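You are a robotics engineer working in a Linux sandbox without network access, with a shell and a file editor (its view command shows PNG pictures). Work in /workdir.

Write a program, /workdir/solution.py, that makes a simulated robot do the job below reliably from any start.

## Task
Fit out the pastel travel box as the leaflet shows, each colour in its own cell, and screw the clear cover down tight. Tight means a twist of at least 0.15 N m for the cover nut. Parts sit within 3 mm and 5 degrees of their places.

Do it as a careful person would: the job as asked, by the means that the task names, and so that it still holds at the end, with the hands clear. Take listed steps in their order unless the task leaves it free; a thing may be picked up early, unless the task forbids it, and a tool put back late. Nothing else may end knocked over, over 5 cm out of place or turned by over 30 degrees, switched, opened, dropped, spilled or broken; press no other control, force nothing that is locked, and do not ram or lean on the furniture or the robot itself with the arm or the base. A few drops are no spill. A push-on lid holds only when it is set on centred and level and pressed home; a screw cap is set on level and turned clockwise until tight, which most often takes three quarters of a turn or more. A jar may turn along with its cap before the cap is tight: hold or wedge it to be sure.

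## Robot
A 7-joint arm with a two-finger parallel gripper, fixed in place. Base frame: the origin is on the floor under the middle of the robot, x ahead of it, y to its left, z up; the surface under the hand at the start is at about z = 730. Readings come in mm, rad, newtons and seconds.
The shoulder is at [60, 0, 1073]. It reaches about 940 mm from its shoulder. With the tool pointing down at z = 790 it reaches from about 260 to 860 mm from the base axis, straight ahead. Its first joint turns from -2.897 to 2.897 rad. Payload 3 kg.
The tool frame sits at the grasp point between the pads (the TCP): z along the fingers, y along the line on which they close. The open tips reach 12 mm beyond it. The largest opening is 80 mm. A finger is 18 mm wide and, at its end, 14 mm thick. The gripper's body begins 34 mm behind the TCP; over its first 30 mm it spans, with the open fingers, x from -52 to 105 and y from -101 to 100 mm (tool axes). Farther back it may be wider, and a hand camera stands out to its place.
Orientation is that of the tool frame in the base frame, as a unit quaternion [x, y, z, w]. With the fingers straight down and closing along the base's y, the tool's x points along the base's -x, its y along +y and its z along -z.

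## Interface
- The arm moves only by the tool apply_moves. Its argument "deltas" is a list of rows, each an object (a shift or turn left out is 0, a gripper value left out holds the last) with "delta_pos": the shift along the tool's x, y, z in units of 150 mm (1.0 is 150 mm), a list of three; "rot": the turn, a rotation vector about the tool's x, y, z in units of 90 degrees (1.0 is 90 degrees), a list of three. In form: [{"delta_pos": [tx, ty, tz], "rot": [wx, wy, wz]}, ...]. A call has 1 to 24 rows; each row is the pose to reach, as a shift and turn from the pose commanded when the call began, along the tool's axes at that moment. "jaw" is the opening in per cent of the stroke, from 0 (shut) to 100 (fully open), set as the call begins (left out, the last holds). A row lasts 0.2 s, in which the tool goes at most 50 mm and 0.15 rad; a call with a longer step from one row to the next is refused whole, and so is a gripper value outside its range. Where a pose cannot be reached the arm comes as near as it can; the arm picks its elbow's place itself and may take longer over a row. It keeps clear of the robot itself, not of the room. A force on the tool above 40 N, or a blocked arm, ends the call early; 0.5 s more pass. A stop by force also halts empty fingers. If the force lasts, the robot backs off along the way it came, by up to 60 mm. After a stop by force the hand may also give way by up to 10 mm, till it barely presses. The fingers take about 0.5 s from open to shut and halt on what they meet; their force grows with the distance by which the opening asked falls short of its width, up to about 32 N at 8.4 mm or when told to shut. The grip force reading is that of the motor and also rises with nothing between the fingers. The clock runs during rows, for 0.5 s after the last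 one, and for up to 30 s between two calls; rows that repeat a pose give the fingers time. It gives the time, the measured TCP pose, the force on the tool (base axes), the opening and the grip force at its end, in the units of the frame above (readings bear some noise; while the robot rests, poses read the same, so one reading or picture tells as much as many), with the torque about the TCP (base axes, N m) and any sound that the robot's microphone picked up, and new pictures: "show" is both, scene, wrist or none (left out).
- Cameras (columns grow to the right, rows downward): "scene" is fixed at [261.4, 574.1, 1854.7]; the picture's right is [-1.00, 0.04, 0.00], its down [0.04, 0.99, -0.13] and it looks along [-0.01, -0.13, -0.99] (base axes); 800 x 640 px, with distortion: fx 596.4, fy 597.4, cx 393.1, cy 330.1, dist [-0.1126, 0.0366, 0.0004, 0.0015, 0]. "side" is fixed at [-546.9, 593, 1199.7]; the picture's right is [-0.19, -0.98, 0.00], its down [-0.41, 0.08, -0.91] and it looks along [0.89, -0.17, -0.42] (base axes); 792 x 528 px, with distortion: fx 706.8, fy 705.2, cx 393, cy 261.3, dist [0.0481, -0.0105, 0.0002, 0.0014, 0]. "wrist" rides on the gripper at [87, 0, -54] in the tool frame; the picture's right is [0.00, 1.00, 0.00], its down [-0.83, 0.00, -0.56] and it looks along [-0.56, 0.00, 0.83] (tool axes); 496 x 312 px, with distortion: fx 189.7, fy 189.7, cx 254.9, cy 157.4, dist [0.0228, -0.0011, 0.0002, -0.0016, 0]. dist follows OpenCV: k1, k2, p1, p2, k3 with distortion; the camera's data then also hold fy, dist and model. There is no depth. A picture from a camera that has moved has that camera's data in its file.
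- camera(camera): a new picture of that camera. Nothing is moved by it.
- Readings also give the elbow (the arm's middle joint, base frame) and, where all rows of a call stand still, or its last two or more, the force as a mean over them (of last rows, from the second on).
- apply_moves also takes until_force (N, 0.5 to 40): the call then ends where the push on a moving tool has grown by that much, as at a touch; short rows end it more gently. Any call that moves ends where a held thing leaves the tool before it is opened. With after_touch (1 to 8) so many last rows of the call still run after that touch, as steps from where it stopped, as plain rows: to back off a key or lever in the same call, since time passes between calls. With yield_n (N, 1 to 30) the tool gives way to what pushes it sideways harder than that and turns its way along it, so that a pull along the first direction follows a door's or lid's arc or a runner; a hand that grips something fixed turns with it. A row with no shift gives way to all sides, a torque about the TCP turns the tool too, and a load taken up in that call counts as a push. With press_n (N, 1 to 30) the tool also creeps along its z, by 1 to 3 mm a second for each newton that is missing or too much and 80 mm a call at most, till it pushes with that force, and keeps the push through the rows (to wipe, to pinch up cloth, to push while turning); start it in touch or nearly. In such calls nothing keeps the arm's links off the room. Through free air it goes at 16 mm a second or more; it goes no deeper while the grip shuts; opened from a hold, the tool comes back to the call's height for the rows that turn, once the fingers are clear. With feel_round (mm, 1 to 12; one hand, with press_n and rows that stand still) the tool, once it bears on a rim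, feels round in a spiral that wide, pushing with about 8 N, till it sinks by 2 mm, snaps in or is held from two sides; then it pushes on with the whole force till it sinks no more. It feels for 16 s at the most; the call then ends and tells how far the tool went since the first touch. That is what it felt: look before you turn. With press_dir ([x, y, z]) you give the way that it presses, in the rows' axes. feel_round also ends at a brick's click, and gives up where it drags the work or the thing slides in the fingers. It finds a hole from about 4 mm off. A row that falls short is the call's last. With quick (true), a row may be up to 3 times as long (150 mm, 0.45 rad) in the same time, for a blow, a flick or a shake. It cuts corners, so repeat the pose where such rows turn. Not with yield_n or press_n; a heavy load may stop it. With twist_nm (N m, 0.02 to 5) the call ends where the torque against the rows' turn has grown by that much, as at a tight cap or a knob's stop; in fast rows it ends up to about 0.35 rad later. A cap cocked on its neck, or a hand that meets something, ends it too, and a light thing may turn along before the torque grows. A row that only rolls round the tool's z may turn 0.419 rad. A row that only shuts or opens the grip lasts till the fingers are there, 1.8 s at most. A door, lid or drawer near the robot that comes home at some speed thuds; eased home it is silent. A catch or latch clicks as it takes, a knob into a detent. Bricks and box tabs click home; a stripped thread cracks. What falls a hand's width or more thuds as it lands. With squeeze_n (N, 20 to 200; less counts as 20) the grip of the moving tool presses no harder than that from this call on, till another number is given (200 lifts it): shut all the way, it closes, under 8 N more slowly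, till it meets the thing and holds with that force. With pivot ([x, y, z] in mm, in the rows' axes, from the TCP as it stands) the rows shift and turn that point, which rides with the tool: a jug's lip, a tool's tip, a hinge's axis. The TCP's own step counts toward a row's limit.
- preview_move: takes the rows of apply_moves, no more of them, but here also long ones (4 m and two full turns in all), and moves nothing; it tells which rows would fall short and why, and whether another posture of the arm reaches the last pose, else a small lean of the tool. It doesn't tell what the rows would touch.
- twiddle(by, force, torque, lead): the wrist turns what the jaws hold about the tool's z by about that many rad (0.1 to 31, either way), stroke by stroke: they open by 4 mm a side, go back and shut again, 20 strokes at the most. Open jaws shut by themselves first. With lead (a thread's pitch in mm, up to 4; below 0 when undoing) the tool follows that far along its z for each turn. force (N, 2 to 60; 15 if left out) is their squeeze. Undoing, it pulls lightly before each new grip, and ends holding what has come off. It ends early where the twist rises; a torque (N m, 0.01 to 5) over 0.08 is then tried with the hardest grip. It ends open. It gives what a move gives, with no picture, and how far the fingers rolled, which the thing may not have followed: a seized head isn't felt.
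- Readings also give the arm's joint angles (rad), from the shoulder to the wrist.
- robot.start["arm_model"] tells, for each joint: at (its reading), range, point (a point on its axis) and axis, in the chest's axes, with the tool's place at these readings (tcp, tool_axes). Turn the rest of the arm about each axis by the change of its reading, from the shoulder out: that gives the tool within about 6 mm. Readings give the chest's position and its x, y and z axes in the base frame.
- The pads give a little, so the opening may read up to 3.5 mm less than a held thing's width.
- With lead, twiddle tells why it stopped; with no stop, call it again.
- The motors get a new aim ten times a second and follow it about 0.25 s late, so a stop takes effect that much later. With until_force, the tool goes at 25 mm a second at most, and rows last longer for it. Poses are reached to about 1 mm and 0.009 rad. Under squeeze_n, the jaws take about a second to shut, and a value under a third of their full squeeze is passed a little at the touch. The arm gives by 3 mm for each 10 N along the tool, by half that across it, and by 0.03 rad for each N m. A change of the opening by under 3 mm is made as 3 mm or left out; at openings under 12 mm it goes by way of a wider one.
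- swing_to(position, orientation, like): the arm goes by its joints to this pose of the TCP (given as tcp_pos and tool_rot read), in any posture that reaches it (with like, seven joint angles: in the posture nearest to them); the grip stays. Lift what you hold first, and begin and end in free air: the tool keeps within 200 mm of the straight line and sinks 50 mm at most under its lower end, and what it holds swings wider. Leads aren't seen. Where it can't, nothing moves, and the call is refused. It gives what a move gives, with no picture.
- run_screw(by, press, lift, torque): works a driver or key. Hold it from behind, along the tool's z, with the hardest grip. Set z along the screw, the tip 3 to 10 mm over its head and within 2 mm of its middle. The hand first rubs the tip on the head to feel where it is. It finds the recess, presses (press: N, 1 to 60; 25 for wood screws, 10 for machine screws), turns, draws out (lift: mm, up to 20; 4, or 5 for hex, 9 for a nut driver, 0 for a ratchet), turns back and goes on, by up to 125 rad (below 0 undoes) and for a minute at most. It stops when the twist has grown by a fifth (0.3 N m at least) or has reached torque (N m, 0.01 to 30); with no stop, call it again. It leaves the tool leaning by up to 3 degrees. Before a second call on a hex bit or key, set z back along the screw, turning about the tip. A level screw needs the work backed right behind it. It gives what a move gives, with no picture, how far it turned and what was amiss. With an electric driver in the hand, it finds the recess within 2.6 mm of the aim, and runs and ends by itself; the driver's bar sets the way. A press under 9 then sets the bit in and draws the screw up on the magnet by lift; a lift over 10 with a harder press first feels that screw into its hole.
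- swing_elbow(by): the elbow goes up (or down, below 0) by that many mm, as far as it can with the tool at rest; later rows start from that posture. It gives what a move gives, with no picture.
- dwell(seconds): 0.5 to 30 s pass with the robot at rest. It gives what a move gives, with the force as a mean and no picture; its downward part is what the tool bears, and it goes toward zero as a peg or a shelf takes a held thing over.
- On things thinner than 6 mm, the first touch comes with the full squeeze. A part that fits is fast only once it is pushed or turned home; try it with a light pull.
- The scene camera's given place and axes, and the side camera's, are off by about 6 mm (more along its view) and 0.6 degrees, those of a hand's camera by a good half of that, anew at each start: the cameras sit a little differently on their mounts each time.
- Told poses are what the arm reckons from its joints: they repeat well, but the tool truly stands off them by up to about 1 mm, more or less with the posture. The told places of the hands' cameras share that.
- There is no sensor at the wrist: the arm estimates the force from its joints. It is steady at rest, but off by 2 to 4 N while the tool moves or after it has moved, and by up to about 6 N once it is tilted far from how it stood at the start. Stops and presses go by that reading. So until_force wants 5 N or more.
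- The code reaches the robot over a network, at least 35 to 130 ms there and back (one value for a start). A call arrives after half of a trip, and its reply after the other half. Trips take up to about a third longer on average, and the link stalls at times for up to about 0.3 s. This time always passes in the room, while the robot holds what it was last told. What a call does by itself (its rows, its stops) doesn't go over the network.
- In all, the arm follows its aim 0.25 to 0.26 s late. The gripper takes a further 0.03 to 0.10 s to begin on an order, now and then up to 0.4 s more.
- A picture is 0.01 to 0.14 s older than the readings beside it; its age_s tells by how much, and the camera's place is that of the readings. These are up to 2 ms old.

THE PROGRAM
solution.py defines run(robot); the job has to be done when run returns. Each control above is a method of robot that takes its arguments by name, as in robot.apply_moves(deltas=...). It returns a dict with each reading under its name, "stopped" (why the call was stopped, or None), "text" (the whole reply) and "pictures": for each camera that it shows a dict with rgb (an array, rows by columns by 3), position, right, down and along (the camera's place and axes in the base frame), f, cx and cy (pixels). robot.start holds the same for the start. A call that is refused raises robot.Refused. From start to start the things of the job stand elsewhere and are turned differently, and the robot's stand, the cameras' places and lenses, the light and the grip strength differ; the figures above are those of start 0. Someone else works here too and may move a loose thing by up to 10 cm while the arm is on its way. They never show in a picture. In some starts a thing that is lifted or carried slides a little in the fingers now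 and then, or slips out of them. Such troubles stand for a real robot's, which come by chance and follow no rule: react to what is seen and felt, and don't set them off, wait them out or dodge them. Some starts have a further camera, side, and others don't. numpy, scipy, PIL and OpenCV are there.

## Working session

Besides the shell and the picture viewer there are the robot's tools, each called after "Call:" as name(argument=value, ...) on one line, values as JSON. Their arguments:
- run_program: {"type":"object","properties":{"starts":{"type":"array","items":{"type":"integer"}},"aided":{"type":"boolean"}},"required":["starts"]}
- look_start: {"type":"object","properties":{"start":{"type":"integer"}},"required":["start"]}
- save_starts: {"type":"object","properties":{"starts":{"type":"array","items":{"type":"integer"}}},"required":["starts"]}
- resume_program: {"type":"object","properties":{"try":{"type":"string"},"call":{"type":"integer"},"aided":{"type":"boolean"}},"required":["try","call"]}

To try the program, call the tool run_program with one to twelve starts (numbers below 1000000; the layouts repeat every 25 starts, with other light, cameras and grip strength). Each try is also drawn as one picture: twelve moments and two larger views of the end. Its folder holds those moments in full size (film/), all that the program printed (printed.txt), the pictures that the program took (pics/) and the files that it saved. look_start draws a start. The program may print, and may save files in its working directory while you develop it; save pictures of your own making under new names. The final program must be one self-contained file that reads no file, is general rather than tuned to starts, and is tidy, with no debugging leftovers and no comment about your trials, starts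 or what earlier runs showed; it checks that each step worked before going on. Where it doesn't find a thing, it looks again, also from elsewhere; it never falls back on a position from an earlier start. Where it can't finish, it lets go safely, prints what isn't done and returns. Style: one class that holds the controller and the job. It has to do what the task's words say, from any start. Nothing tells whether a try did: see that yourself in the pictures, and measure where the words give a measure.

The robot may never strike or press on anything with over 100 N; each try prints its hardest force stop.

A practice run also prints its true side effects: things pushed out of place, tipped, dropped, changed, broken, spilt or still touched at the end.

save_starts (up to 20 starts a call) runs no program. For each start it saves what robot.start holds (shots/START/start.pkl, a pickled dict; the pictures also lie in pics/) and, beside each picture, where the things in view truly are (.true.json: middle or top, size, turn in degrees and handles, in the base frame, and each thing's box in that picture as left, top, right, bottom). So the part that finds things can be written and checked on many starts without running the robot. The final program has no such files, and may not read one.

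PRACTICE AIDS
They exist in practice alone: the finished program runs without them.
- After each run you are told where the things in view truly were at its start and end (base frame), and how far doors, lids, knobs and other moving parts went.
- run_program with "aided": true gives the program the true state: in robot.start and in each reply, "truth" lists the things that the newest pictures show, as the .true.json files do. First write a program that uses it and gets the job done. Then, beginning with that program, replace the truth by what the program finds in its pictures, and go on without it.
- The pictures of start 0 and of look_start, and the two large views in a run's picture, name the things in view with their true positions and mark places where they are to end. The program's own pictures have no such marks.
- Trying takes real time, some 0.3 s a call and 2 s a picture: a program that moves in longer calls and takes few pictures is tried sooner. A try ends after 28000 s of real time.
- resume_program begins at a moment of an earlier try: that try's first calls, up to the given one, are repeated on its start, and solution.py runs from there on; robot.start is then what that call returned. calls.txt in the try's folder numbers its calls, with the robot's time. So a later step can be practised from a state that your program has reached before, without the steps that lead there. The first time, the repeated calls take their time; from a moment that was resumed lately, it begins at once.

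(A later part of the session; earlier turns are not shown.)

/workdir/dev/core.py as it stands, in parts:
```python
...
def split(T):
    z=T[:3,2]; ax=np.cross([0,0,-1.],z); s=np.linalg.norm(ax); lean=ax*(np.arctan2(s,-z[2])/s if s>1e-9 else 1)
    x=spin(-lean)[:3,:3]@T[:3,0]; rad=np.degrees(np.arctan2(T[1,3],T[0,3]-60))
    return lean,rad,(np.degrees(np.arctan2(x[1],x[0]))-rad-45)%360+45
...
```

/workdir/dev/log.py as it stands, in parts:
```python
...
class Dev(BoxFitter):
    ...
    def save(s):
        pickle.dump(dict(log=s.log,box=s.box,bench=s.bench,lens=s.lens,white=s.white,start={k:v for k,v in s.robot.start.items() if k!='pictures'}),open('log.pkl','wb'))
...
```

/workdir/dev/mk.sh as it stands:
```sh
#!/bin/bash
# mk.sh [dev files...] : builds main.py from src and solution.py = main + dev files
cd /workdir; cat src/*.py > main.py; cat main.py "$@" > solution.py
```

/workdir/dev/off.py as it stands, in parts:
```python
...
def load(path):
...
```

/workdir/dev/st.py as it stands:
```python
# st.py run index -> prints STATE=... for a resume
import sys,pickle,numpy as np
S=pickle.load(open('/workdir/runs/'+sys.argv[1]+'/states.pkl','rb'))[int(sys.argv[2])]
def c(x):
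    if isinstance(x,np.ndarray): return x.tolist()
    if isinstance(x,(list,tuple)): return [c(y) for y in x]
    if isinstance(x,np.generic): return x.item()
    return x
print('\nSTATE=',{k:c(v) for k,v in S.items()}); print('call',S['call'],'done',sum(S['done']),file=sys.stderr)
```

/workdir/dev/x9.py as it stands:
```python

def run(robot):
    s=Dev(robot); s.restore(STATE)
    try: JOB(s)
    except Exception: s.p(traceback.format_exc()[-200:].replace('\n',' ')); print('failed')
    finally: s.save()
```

View /tmp/ends_083_0.png

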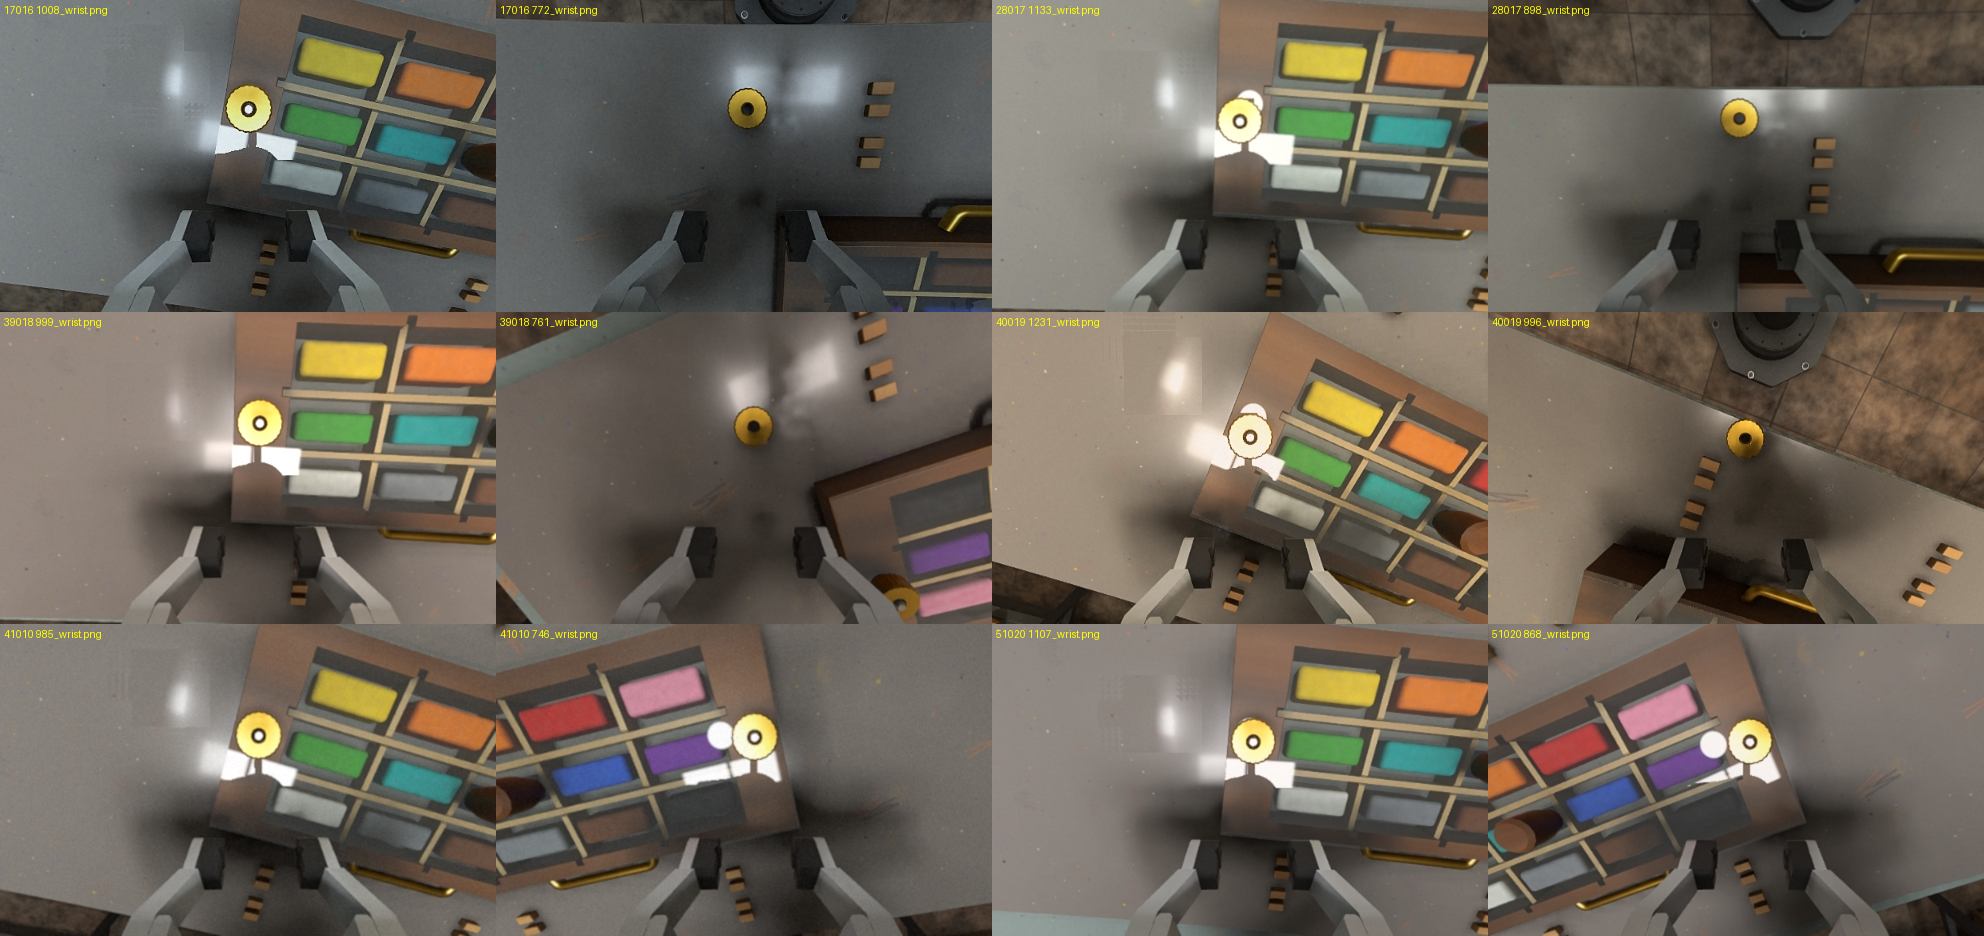

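View /tmp/ends_083_1.png

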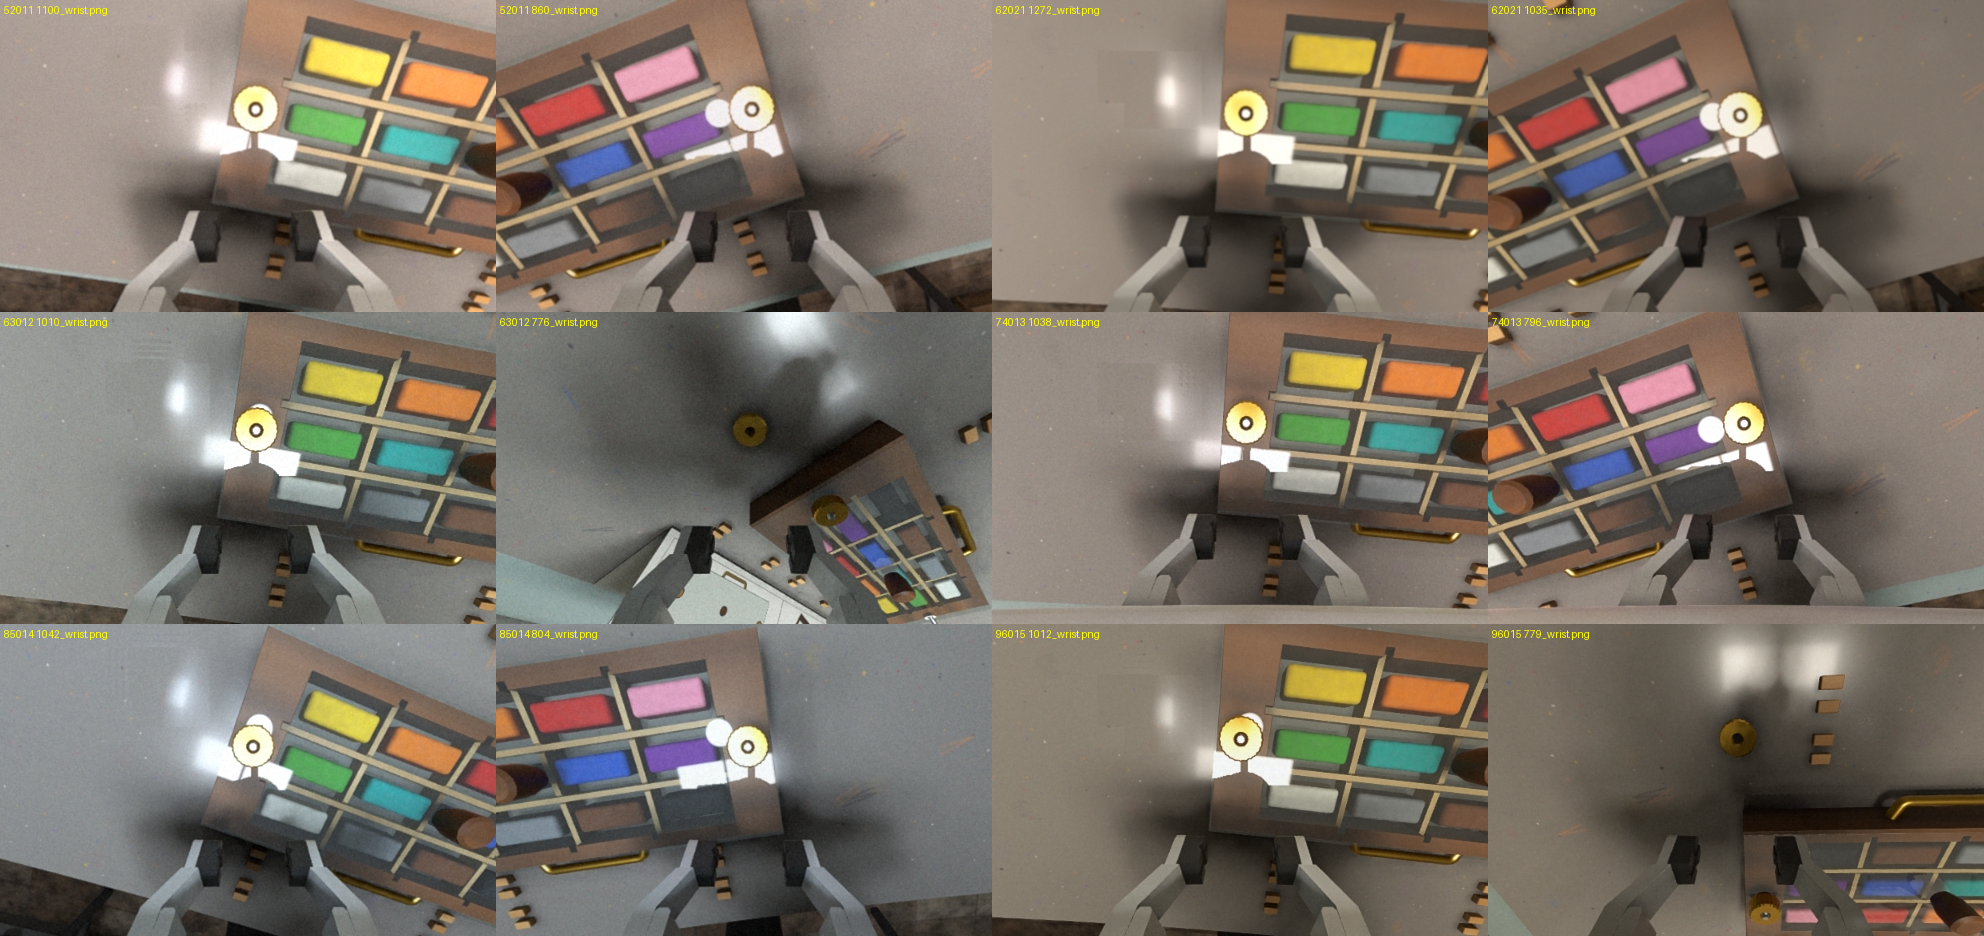

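```bash
cd /workdir && cat > dev/ends.py <<'E'
import sys,glob,os,json,numpy as np
from PIL import Image,ImageDraw
tag=sys.argv[1]
W,H=496,312
num=lambda p:int(os.path.basename(p).split('_')[0])
runs=sorted(glob.glob(f'runs/{tag}_start*'))
sheet=Image.new('RGB',(W*4,H*3)); before=[]
for i,d in enumerate(runs):
    ps=sorted(glob.glob(d+'/pics/*_wrist.png'),key=num)
    ns=[num(p) for p in ps]
    js=[json.load(open(p[:-4]+'.json')) for p in ps]
    pos=np.array([j['position'] for j in js])
    # the long runs without a picture are the screwing; take the last picture over the first nut
    long=[k for k in range(1,len(ns)) if ns[k]-ns[k-1]>60]
    first=[k for k in long if np.linalg.norm((pos[k]-pos[-1])[:2])>150][-1]
    im=Image.open(ps[first+1]).convert('RGB'); ImageDraw.Draw(im).text((4,4),d.split('start')[1]+' '+os.path.basename(ps[first+1]),fill=(255,255,0))
    sheet.paste(im,(W*(i%4),H*(i//4)))
    high=(pos[:,2]>950)&(pos[:,2]<1120)
    starts=[k for k in range(14,len(ps)-12) if high[k:k+12].all() and not high[k-1]]
    print(d,len(ps),'screwing runs',[(ns[k-1],ns[k]) for k in long],'surveys at',[ns[k] for k in starts])
    for k in starts: before.append((d,ps[k-4:k]))
sheet.save(f'/tmp/ends_{tag}.png')
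for k in range(0,len(before),4):
    s=Image.new('RGB',(W*4,H*len(before[k:k+4])))
    for r,(d,ps) in enumerate(before[k:k+4]):
        for c,p in enumerate(ps):
            im=Image.open(p).convert('RGB'); ImageDraw.Draw(im).text((4,4),d.split('start')[1]+' '+os.path.basename(p),fill=(255,255,0))
            s.paste(im,(W*c,H*r))
    s.save(f'/tmp/before_{tag}_{k//4}.png')
E
python dev/ends.py 083; ls /tmp/before_083*
```

```text
runs/083_start17016 151 screwing runs [(550, 679), (679, 767), (790, 918), (918, 1006)] surveys at []
runs/083_start28017 188 screwing runs [(675, 804), (804, 893), (914, 1042), (1042, 1131)] surveys at [555]
runs/083_start39018 149 screwing runs [(537, 666), (666, 755), (779, 907), (907, 996)] surveys at []
runs/083_start40019 239 screwing runs [(776, 904), (904, 992), (1012, 1140), (1140, 1229)] surveys at [240, 313, 573]
runs/083_start41010 150 screwing runs [(526, 655), (655, 744), (768, 897), (897, 983)] surveys at []
runs/083_start51020 186 screwing runs [(650, 779), (779, 866), (889, 1017), (1017, 1105)] surveys at [458]
runs/083_start52011 185 screwing runs [(640, 768), (768, 858), (884, 1012), (1012, 1098)] surveys at [173]
runs/083_start62021 264 screwing runs [(819, 947), (947, 1033), (1057, 1184), (1184, 1270)] surveys at [422, 480, 538, 749]
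runs/083_start63012 154 screwing runs [(539, 668), (668, 756), (794, 922), (922, 1008)] surveys at []
runs/083_start74013 155 screwing runs [(578, 707), (707, 794), (817, 946), (946, 1036)] surveys at []
runs/083_start85014 160 screwing runs [(585, 714), (714, 802), (826, 954), (954, 1040)] surveys at []
runs/083_start96015 153 screwing runs [(542, 671), (671, 759), (795, 924), (924, 1010)] surveys at []
/tmp/before_083_0.png
/tmp/before_083_1.png
/tmp/before_083_2.png
```

View /tmp/ends_083.png

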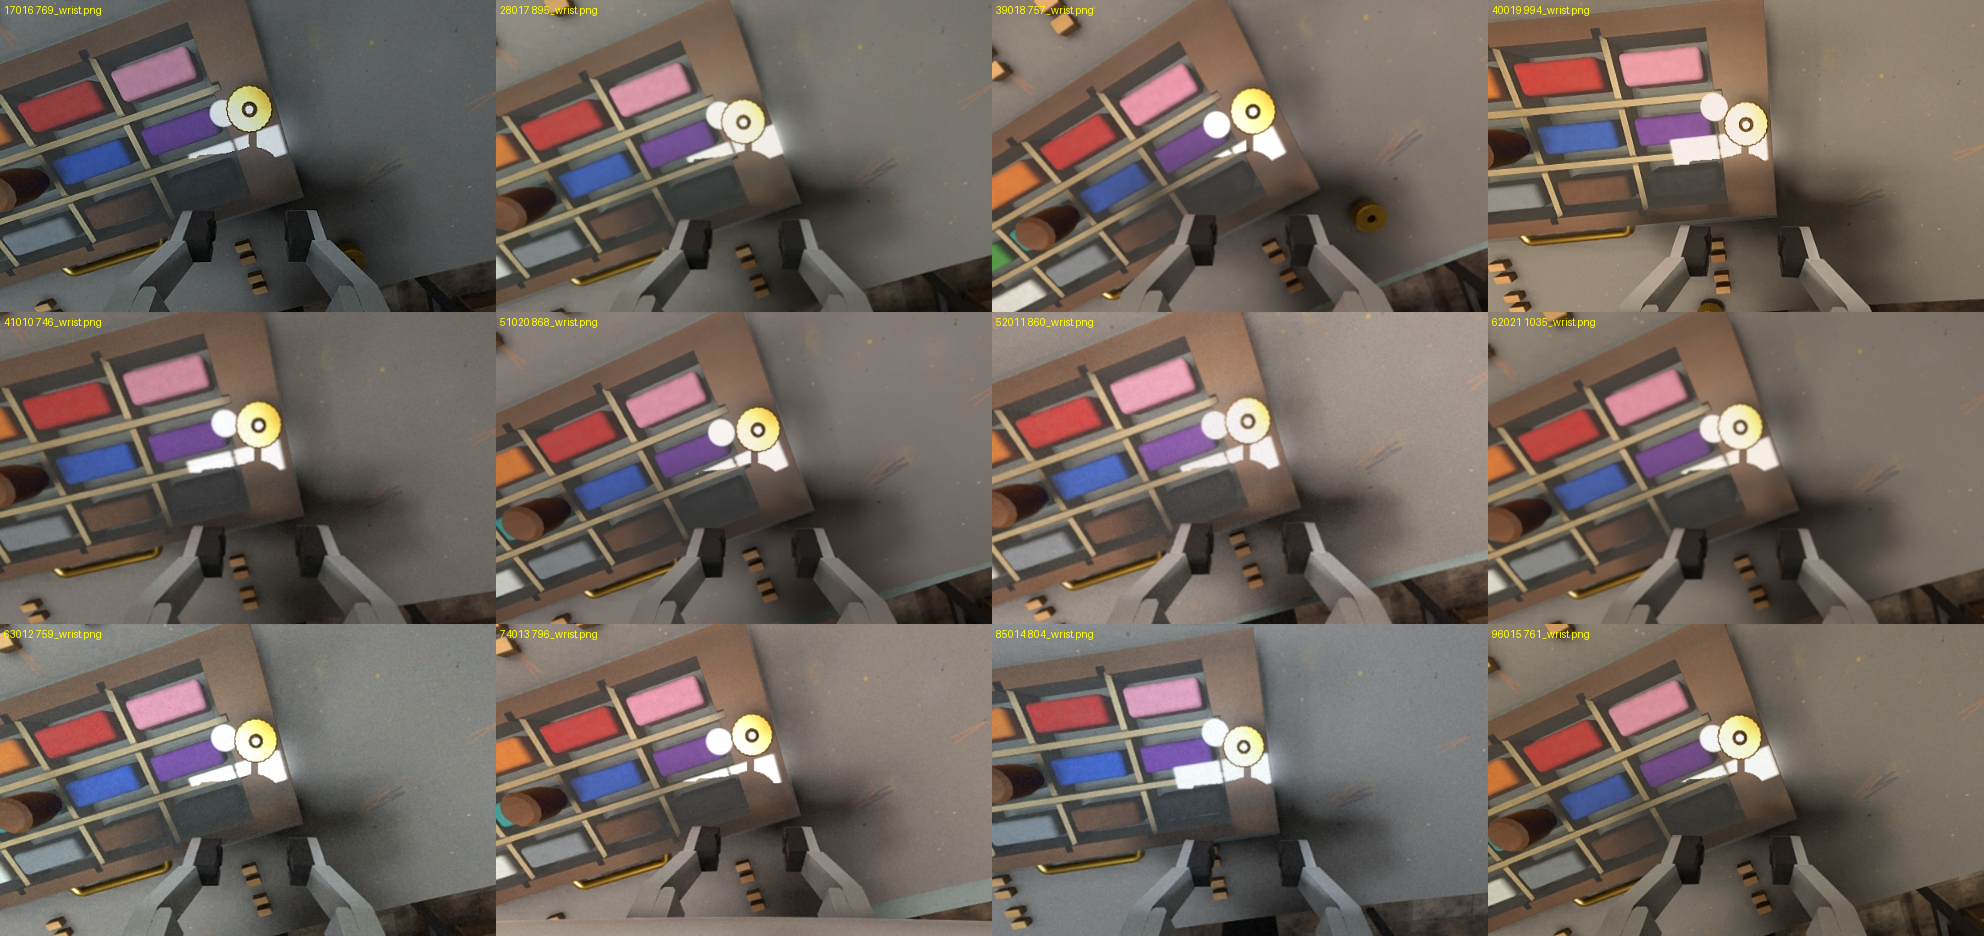

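View /tmp/before_083_0.png

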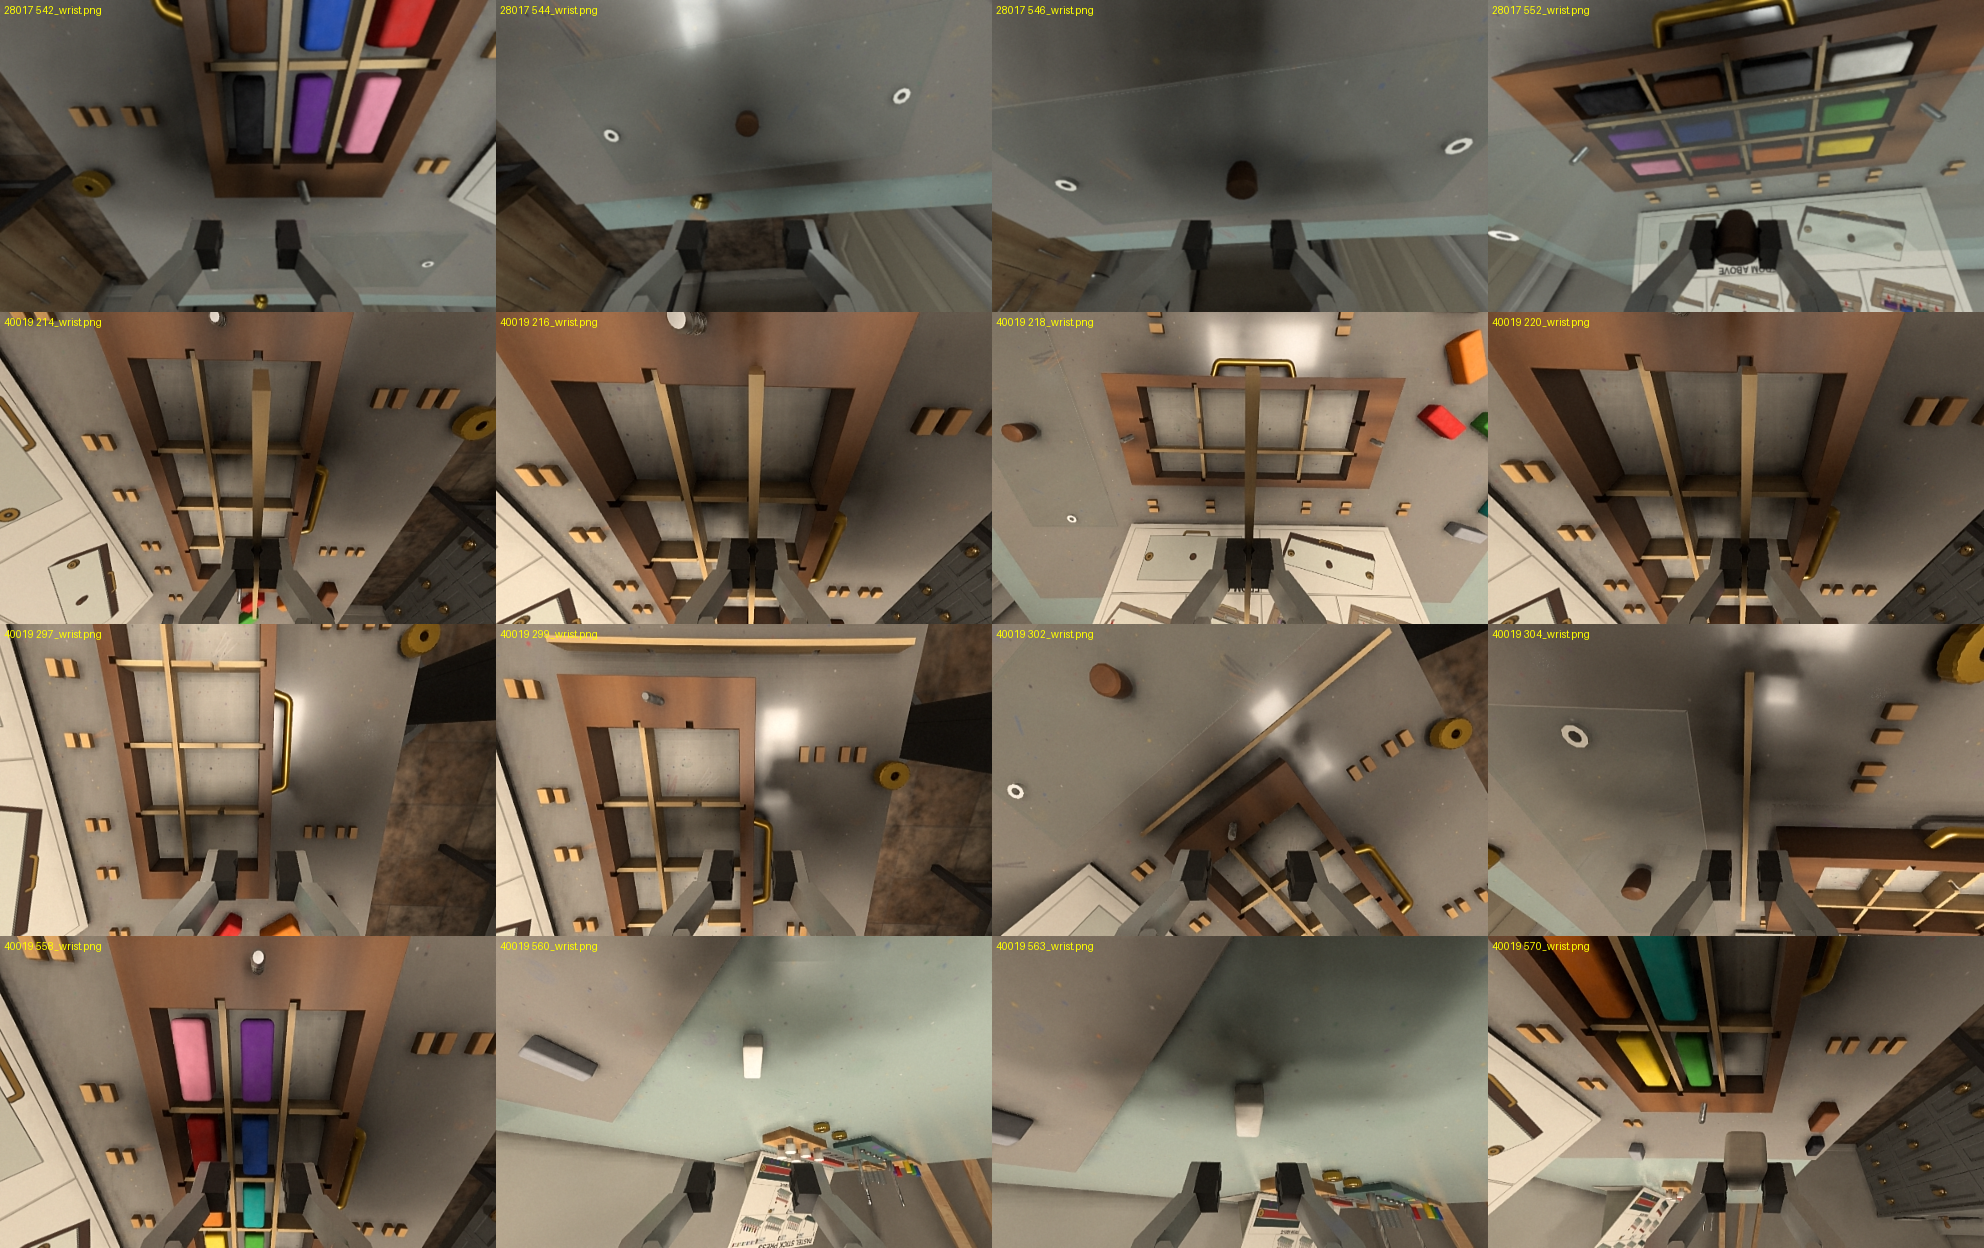

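View /tmp/before_083_1.png

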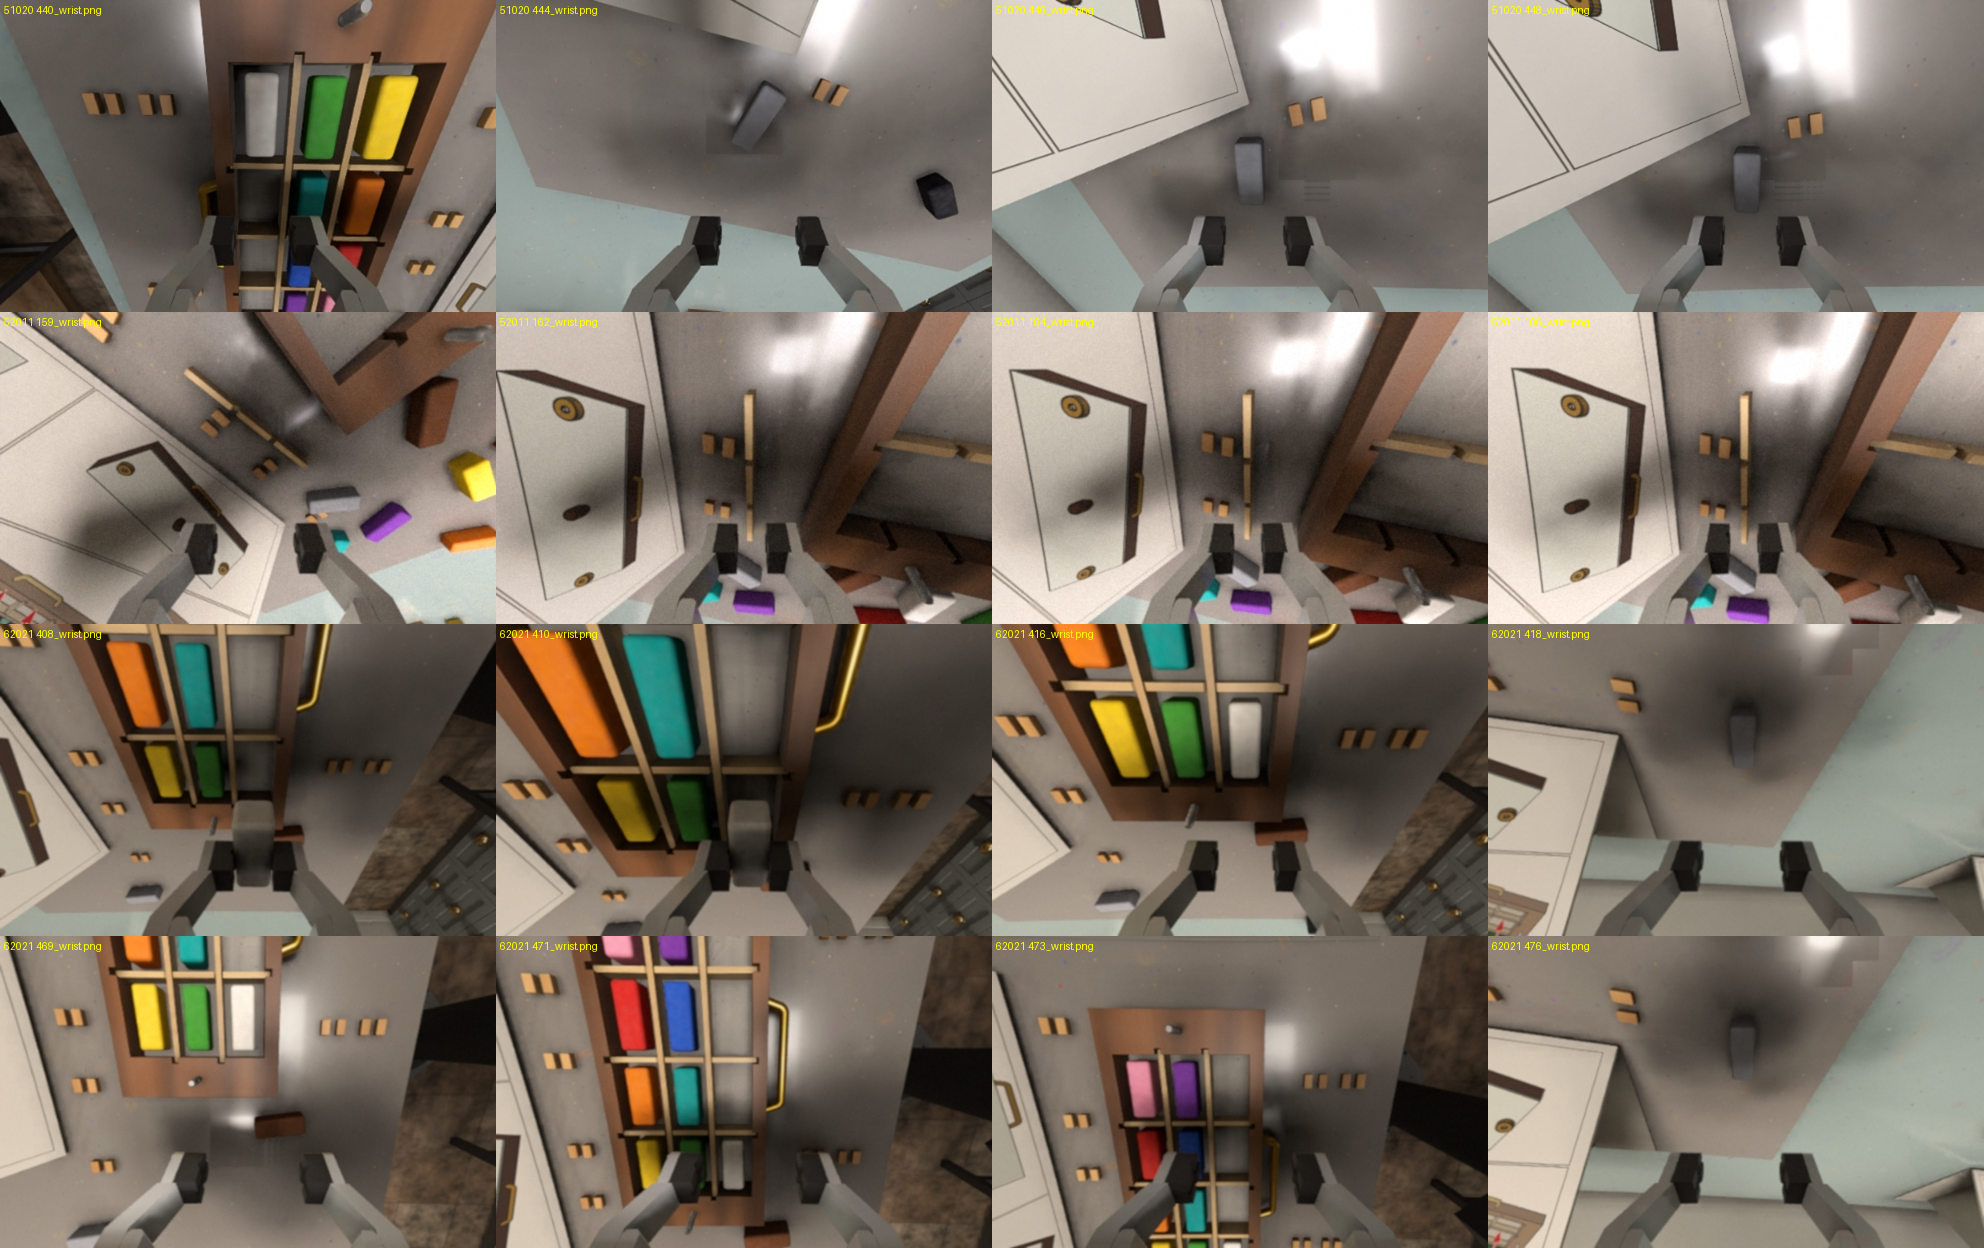

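View /tmp/before_083_2.png

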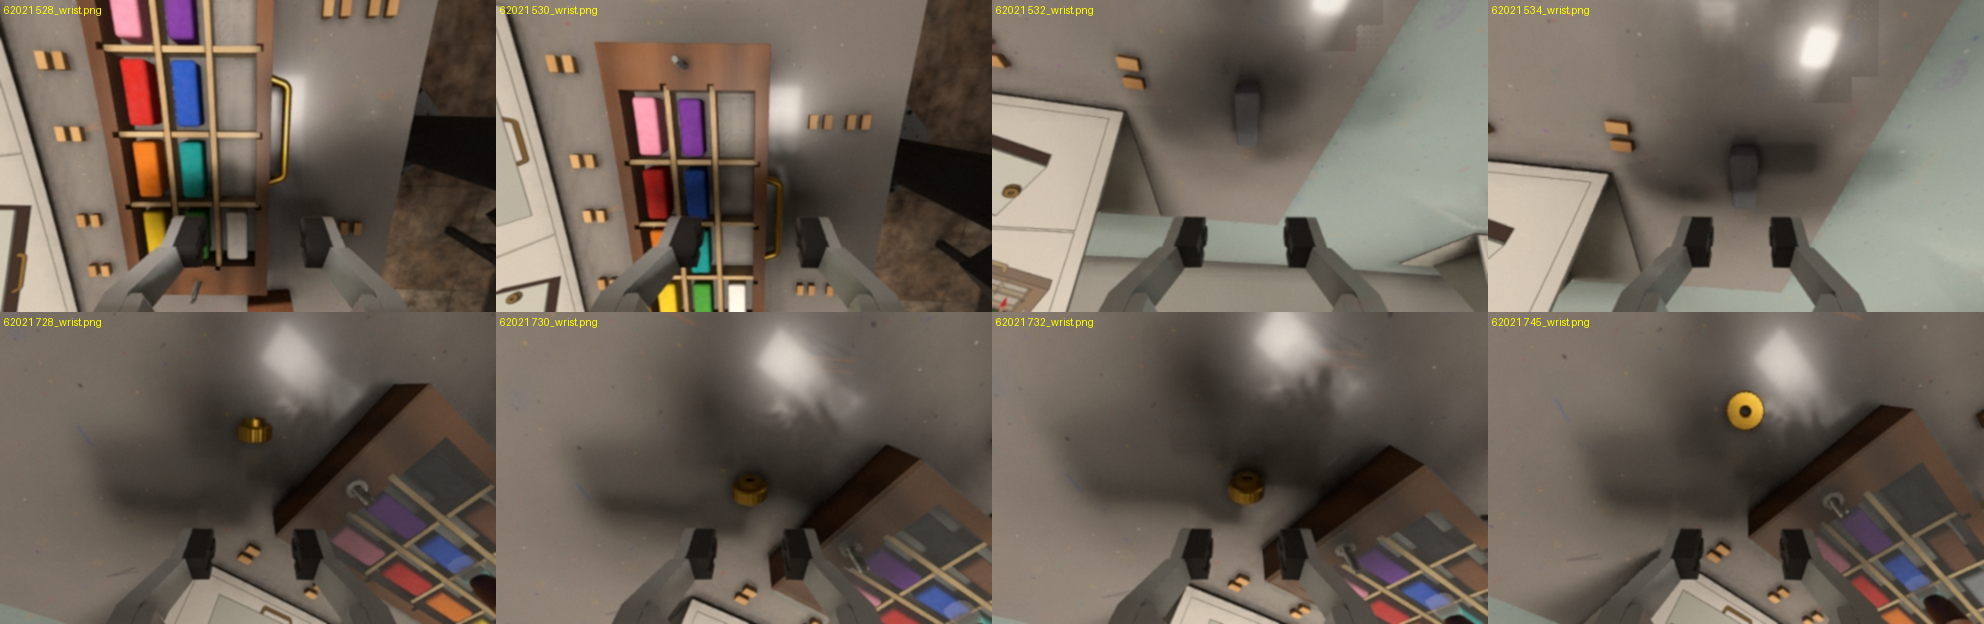

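```bash
cd /workdir; ls -lt dev | head -30; cat dev/log.py | head -90; cat dev/rs2.sh; cat runs/083_start62021/pics/418_wrist.json; sed -n '395,425p;470,482p;525,540p;720,752p' runs/083_start62021/calls.txt | tr '\n' ';'
```

```text
total 220
-rw-r--r-- 1 agent agent 1562 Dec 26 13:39 ends.py
-rw-r--r-- 1 agent agent  557 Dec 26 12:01 mcv.py
-rw-r--r-- 1 agent agent 2791 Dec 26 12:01 mc.py
-rw-r--r-- 1 agent agent 6062 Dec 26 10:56 log.py
-rw-r--r-- 1 agent agent 1721 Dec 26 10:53 emp.py
-rw-r--r-- 1 agent agent 5382 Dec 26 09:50 creep.py
-rw-r--r-- 1 agent agent 1271 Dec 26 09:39 reg.py
-rwxr-xr-x 1 agent agent  242 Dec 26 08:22 rs2.sh
-rw-r--r-- 1 agent agent  578 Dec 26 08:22 watch.py
-rw-r--r-- 1 agent agent  669 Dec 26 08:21 te.py
-rw-r--r-- 1 agent agent  464 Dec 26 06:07 fault2.py
-rw-r--r-- 1 agent agent 1693 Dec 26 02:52 fault.py
-rw-r--r-- 1 agent agent 1204 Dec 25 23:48 mkdiv.py
-rw-r--r-- 1 agent agent 1050 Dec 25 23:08 mover.py
-rw-r--r-- 1 agent agent 1096 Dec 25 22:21 sm.py
-rw-r--r-- 1 agent agent 1271 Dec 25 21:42 cellset.py
-rw-r--r-- 1 agent agent 1514 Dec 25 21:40 cmp.py
-rw-r--r-- 1 agent agent  978 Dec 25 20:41 fin.py
-rw-r--r-- 1 agent agent  615 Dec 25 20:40 moves.py
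-rw-r--r-- 1 agent agent  182 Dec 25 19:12 x9.py
-rwxr-xr-x 1 agent agent  212 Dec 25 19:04 last.sh
-rwxr-xr-x 1 agent agent  239 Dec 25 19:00 rs.sh
-rw-r--r-- 1 agent agent 1820 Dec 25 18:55 lay.py
-rw-r--r-- 1 agent agent  903 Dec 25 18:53 slides.py
-rwxr-xr-x 1 agent agent  234 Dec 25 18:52 tr.sh
-rw-r--r-- 1 agent agent  462 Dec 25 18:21 st.py
-rwxr-xr-x 1 agent agent  245 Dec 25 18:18 d.sh
-rw-r--r-- 1 agent agent  467 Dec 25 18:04 x8.py
-rw-r--r-- 1 agent agent  340 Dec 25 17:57 ed.py


import pickle, time, traceback
np.set_printoptions(precision=1,suppress=True,linewidth=200)
class Dev(BoxFitter):
    def __init__(s,robot):
        s.log=[]; s.tag=''; s.t0=time.time(); s.time=0; s.calls=0; s.dbg=open('dbg.txt','w',buffering=1); s.states=[]; s.depth=0; super().__init__(robot); s.calls=0
    def p(s,*a): print(f'{s.calls:4d} {s.time:6.1f}',' '*s.depth,*a,file=s.dbg)
    def note(s,r):
        s.time=r['time_s']; s.force=np.array(r['ft_force']); s.reply=r; s.calls+=1; super().note(r); getattr(s,'ws',[]).append(s.width)
        snd=[l for l in r['text'].split('\n') if 'sound' in l.lower()]
        if s.bench is not None and (r['stopped'] or snd or 'strokes' in r): s.p('STOP' if r['stopped'] else 'note',s.inb(s.tool),'F',s.box[:3,:3].T@s.force,'w',s.width,(r['stopped'] or '')[:90],snd or '',r.get('fingers rolled',''))
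        return r
    def look(s,camera='wrist'):
        o=s.robot.camera(camera=camera); s.calls+=1; p=o['pictures'][camera]; v=s.view_of(p,camera=='wrist'); v.n=len(s.log)
        s.log.append(dict(p,tool=s.tool,width=s.width,cam=camera,tag=s.tag,truth=o.get('truth'),time=s.time,box=s.box,grip=s.grip,held=s.held and s.held.kind.name,done=[t.done for t in s.steps])); return v
    def fmt(s,L): return f"[{L[0,3]:.1f} {L[1,3]:.1f} {L[2,3]:.1f} | {azimuth(L[:3,0]):.1f} p{np.degrees(np.arcsin(np.clip(L[2,0],-1,1))):.1f} r{np.degrees(np.arctan2(L[2,1],abs(L[2,2]))):.1f}{' v'*int(L[2,2]<0)}]"
    def loc(s,T): return s.fmt(inv(s.bench)@T)
    def inb(s,T): return s.fmt(inv(s.box)@T)
    def save(s):
        pickle.dump(dict(log=s.log,box=s.box,bench=s.bench,lens=s.lens,white=s.white,start={k:v for k,v in s.robot.start.items() if k!='pictures'}),open('log.pkl','wb'))
    def snap(s):
        s.states.append(dict(call=s.calls,box=s.box,bench=s.bench,lens=s.lens,white=s.white,aim=s.aim,done=[t.done for t in s.steps],parts=[(p.kind.name,p.colour,p.pose,p.quality) for p in s.parts]))
        pickle.dump(s.states,open('states.pkl','wb'))
    def fit(s,kind,pose,views,*a,**k):
        r=super().fit(kind,pose,views,*a,**k); s.q0=getattr(s,'q',0); s.q=r[1]; return r
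    def settle(s,g):
        e=inv(g)@s.tool; c=s.calls; super().settle(g)
        if s.calls>c and (norm(e[:3,3])>2 or abs(s.joints[2])>.6): s.p('settle',s.loc(g),e[:3,3],rotation_of(e),s.joints)
    def find_box(s):
        super().find_box(); s.p('box',s.loc(s.box),'lens',s.lens[:3,3],rotation_of(s.lens))
    def push(s,a,way,*o):
        s.p('push',s.loc(a),s.bench[:3,:3].T@way); r=super().push(a,way,*o); s.p('pushed',round(r,1)); return r
    def survey(s,*a):
        s.tag='survey'; super().survey(*a); s.p('survey',len(s.parts),'to pic',len(s.log)-1)
        for p in s.parts: s.p('   ',p.colour or p.kind.name,round(p.quality,2),s.loc(p.pose))
    def plan_grasp(s,*a):
        t=time.time(); g=super().plan_grasp(*a); s.gt=time.time()-t
        if g: s.g=g
        elif len(a)<3: s.p('no grasp',s.loc(a[0].pose),round(s.gt,1))
        return g
    def drag(s,a,*b):
        s.p('drag',s.loc(a),'->',s.loc(b[-1])); return super().drag(a,*b)
    def locate(s,part,views):
        try: super().locate(part,views)
        finally: s.p('locate',[v.n for v in views],part.colour or '',s.loc(part.pose),round(part.quality,2))
    def take(s,part,place):
        s.tag='take'
        try: return super().take(part,place)
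        finally:
            if hasattr(s,'g'): s.p('take',s.loc(s.g.tool),f'gap {s.g.gap:.1f} cost {s.g.cost:.1f} direct {s.g.direct} t {s.gt:.1f} w {s.width}',s.fmt(s.grip) if s.held else '')
    def fit_box(s,pose,view,spread):
        p,q=super().fit_box(pose,view,spread); s.p('box',[view.n],s.fmt(inv(s.box)@p),round(s.q0,2),round(s.q,2),'LOW'*int(q<.3)); return p,q
    def measure_grip(s,view,*a):
        r=super().measure_grip(view,*a); s.p('grip',view.n,s.fmt(s.grip),round(s.q0,2),round(s.q,2),round(r,1)); return r
    def present(s,step):
        s.tag='present'; g=super().present(step); s.p('goal',s.inb(g),'off',s.fmt(inv(g)@s.tool)); return g
    def wrench(s,w):
        s.ws=[]; a=s.inb(s.tool); j=s.joints[6]; r=super().wrench(w); s.p('wrench',r,a,*s.ws,'j7',round(j,1),round(s.joints[6],1),'F',s.force); return r
    def press(s,*a):
        r=super().press(*a); s.p('proud',round(r,1)); return r
    def deviation(s,step):
        s.tag='inspect'; r=np.eye(4)
        try: r=super().deviation(step); return r
        finally: s.p('inspect',len(s.log)-1,s.fmt(r),round(s.q,2),step.colour or '')
    def spot_in_cell(s,*a):
        r=super().spot_in_cell(*a); s.q=r[0]; return r
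    def follow(s,path,**o):
        r=super().follow(path,**o)
        if r=='the arm fell short': s.p('SHORT',s.loc(path[-1]),'at',s.loc(s.tool),s.joints,[l for l in s.reply['text'].split('\n') if 'row' in l][:2])
        return r
    def restore(s,S):
        s.box,s.bench,s.lens,s.white,s.aim=(np.array(S[k]) for k in ('box','bench','lens','white','aim'))
        for t,d in zip(s.steps,S['done']): t.done=d
        s.parts=[SimpleNamespace(kind=[k for k in KINDS if k.name==n][0],colour=c,pose=np.array(p),quality=q) for n,c,p,q in S['parts']]
    def unwind(s):
        j=s.joints; super().unwind()
        if abs(j[2])>1.2: s.p('UNWIND',j,s.joints)
    def set_down(s,pose):
        s.p('set down',s.loc(pose)); super().set_down(pose)
    def install(s,step):
        s.snap(); s.p('==',s.steps.index(step) if False else [t is step for t in s.steps].index(True),step.colour or step.kind.name,f'real {time.time()-s.t0:.0f}'); s.depth=2
        try: super().install(step)
        except Trouble as t: s.p('TROUBLE',t); raise
        finally: s.depth=0
    def regain_box(s):
        b=s.box; super().regain_box(); s.p('regain',len(s.log)-1,s.fmt(inv(b)@s.box))
    def let_go(s):
        s.p('== recover'); s.tag='recover'
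        try: super().let_go()
#!/bin/bash
# rs2.sh run index 'python' extra files
cd /workdir; python dev/st.py $1 $2 > /tmp/state.py; printf 'def JOB(s):\n    %s\n' "$3" >> /tmp/state.py; dev/mk.sh dev/log.py "${@:4}" /tmp/state.py dev/x9.py; python -c "import solution"
{"position": [315.3, 649.9, 885.0], "right": [-0.8081, 0.5891, 0.002], "down": [0.4074, 0.5565, 0.7241], "along": [0.4255, 0.586, -0.6897], "f": 189.7, "cx": 254.9, "cy": 157.4, "fy": 189.7, "dist": [0.0228, -0.0011, 0.0002, -0.0016, 0], "model": "radial", "age_s": 0.045}395 519.5 s camera;396 521.5 s apply_moves;397 521.5 s camera;398 523.9 s apply_moves;399 523.9 s camera;400 526.1 s apply_moves;401 526.9 s swing_to;402 526.9 s camera;403 528.9 s apply_moves;404 528.9 s camera;405 532.3 s apply_moves;406 532.4 s camera;407 533.9 s apply_moves;408 534.0 s camera;409 535.5 s apply_moves;410 535.6 s camera;411 537.1 s apply_moves;412 537.2 s camera;413 538.8 s apply_moves;414 538.8 s camera;415 540.5 s apply_moves;416 540.6 s camera;417 542.1 s apply_moves;418 542.2 s camera;419 543.9 s apply_moves;420 544.0 s camera;421 556.8 s apply_moves;422 556.9 s camera;423 559.0 s apply_moves;424 559.0 s camera;425 560.4 s apply_moves;470 633.9 s camera;471 635.6 s apply_moves;472 635.6 s camera;473 637.4 s apply_moves;474 637.4 s camera;475 650.2 s apply_moves;476 650.2 s camera;477 651.6 s apply_moves;478 651.6 s camera;479 653.1 s apply_moves;480 653.2 s camera;481 656.8 s apply_moves;482 656.8 s camera;525 727.3 s camera;526 728.9 s apply_moves;527 729.0 s camera;528 730.7 s apply_moves;529 730.7 s camera;530 733.0 s apply_moves;531 733.1 s camera;532 734.7 s apply_moves;533 734.7 s camera;534 747.2 s apply_moves;535 747.3 s camera;536 748.6 s apply_moves;537 748.7 s camera;538 750.2 s apply_moves;539 750.3 s camera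;540 753.9 s apply_moves;720 1057.5 s apply_moves;721 1057.5 s camera;722 1059.1 s apply_moves;723 1059.1 s camera;724 1060.8 s apply_moves;725 1060.9 s camera;726 1063.2 s apply_moves;727 1063.2 s camera;728 1064.8 s apply_moves;729 1064.9 s camera;730 1066.4 s apply_moves;731 1066.5 s camera;732 1068.1 s apply_moves;733 1068.1 s camera;734 1074.7 s apply_moves;735 1074.8 s camera;736 1076.1 s apply_moves;737 1076.2 s camera;738 1077.8 s apply_moves;739 1077.8 s camera;740 1081.4 s apply_moves;741 1081.5 s camera;742 1083.6 s apply_moves;743 1084.4 s swing_to;744 1084.4 s camera;745 1085.8 s apply_moves;746 1085.8 s camera;747 1119.8 s apply_moves;748 1119.9 s camera;749 1121.1 s apply_moves;750 1121.2 s camera;751 1122.2 s apply_moves;752 1123.8 s apply_moves;
```

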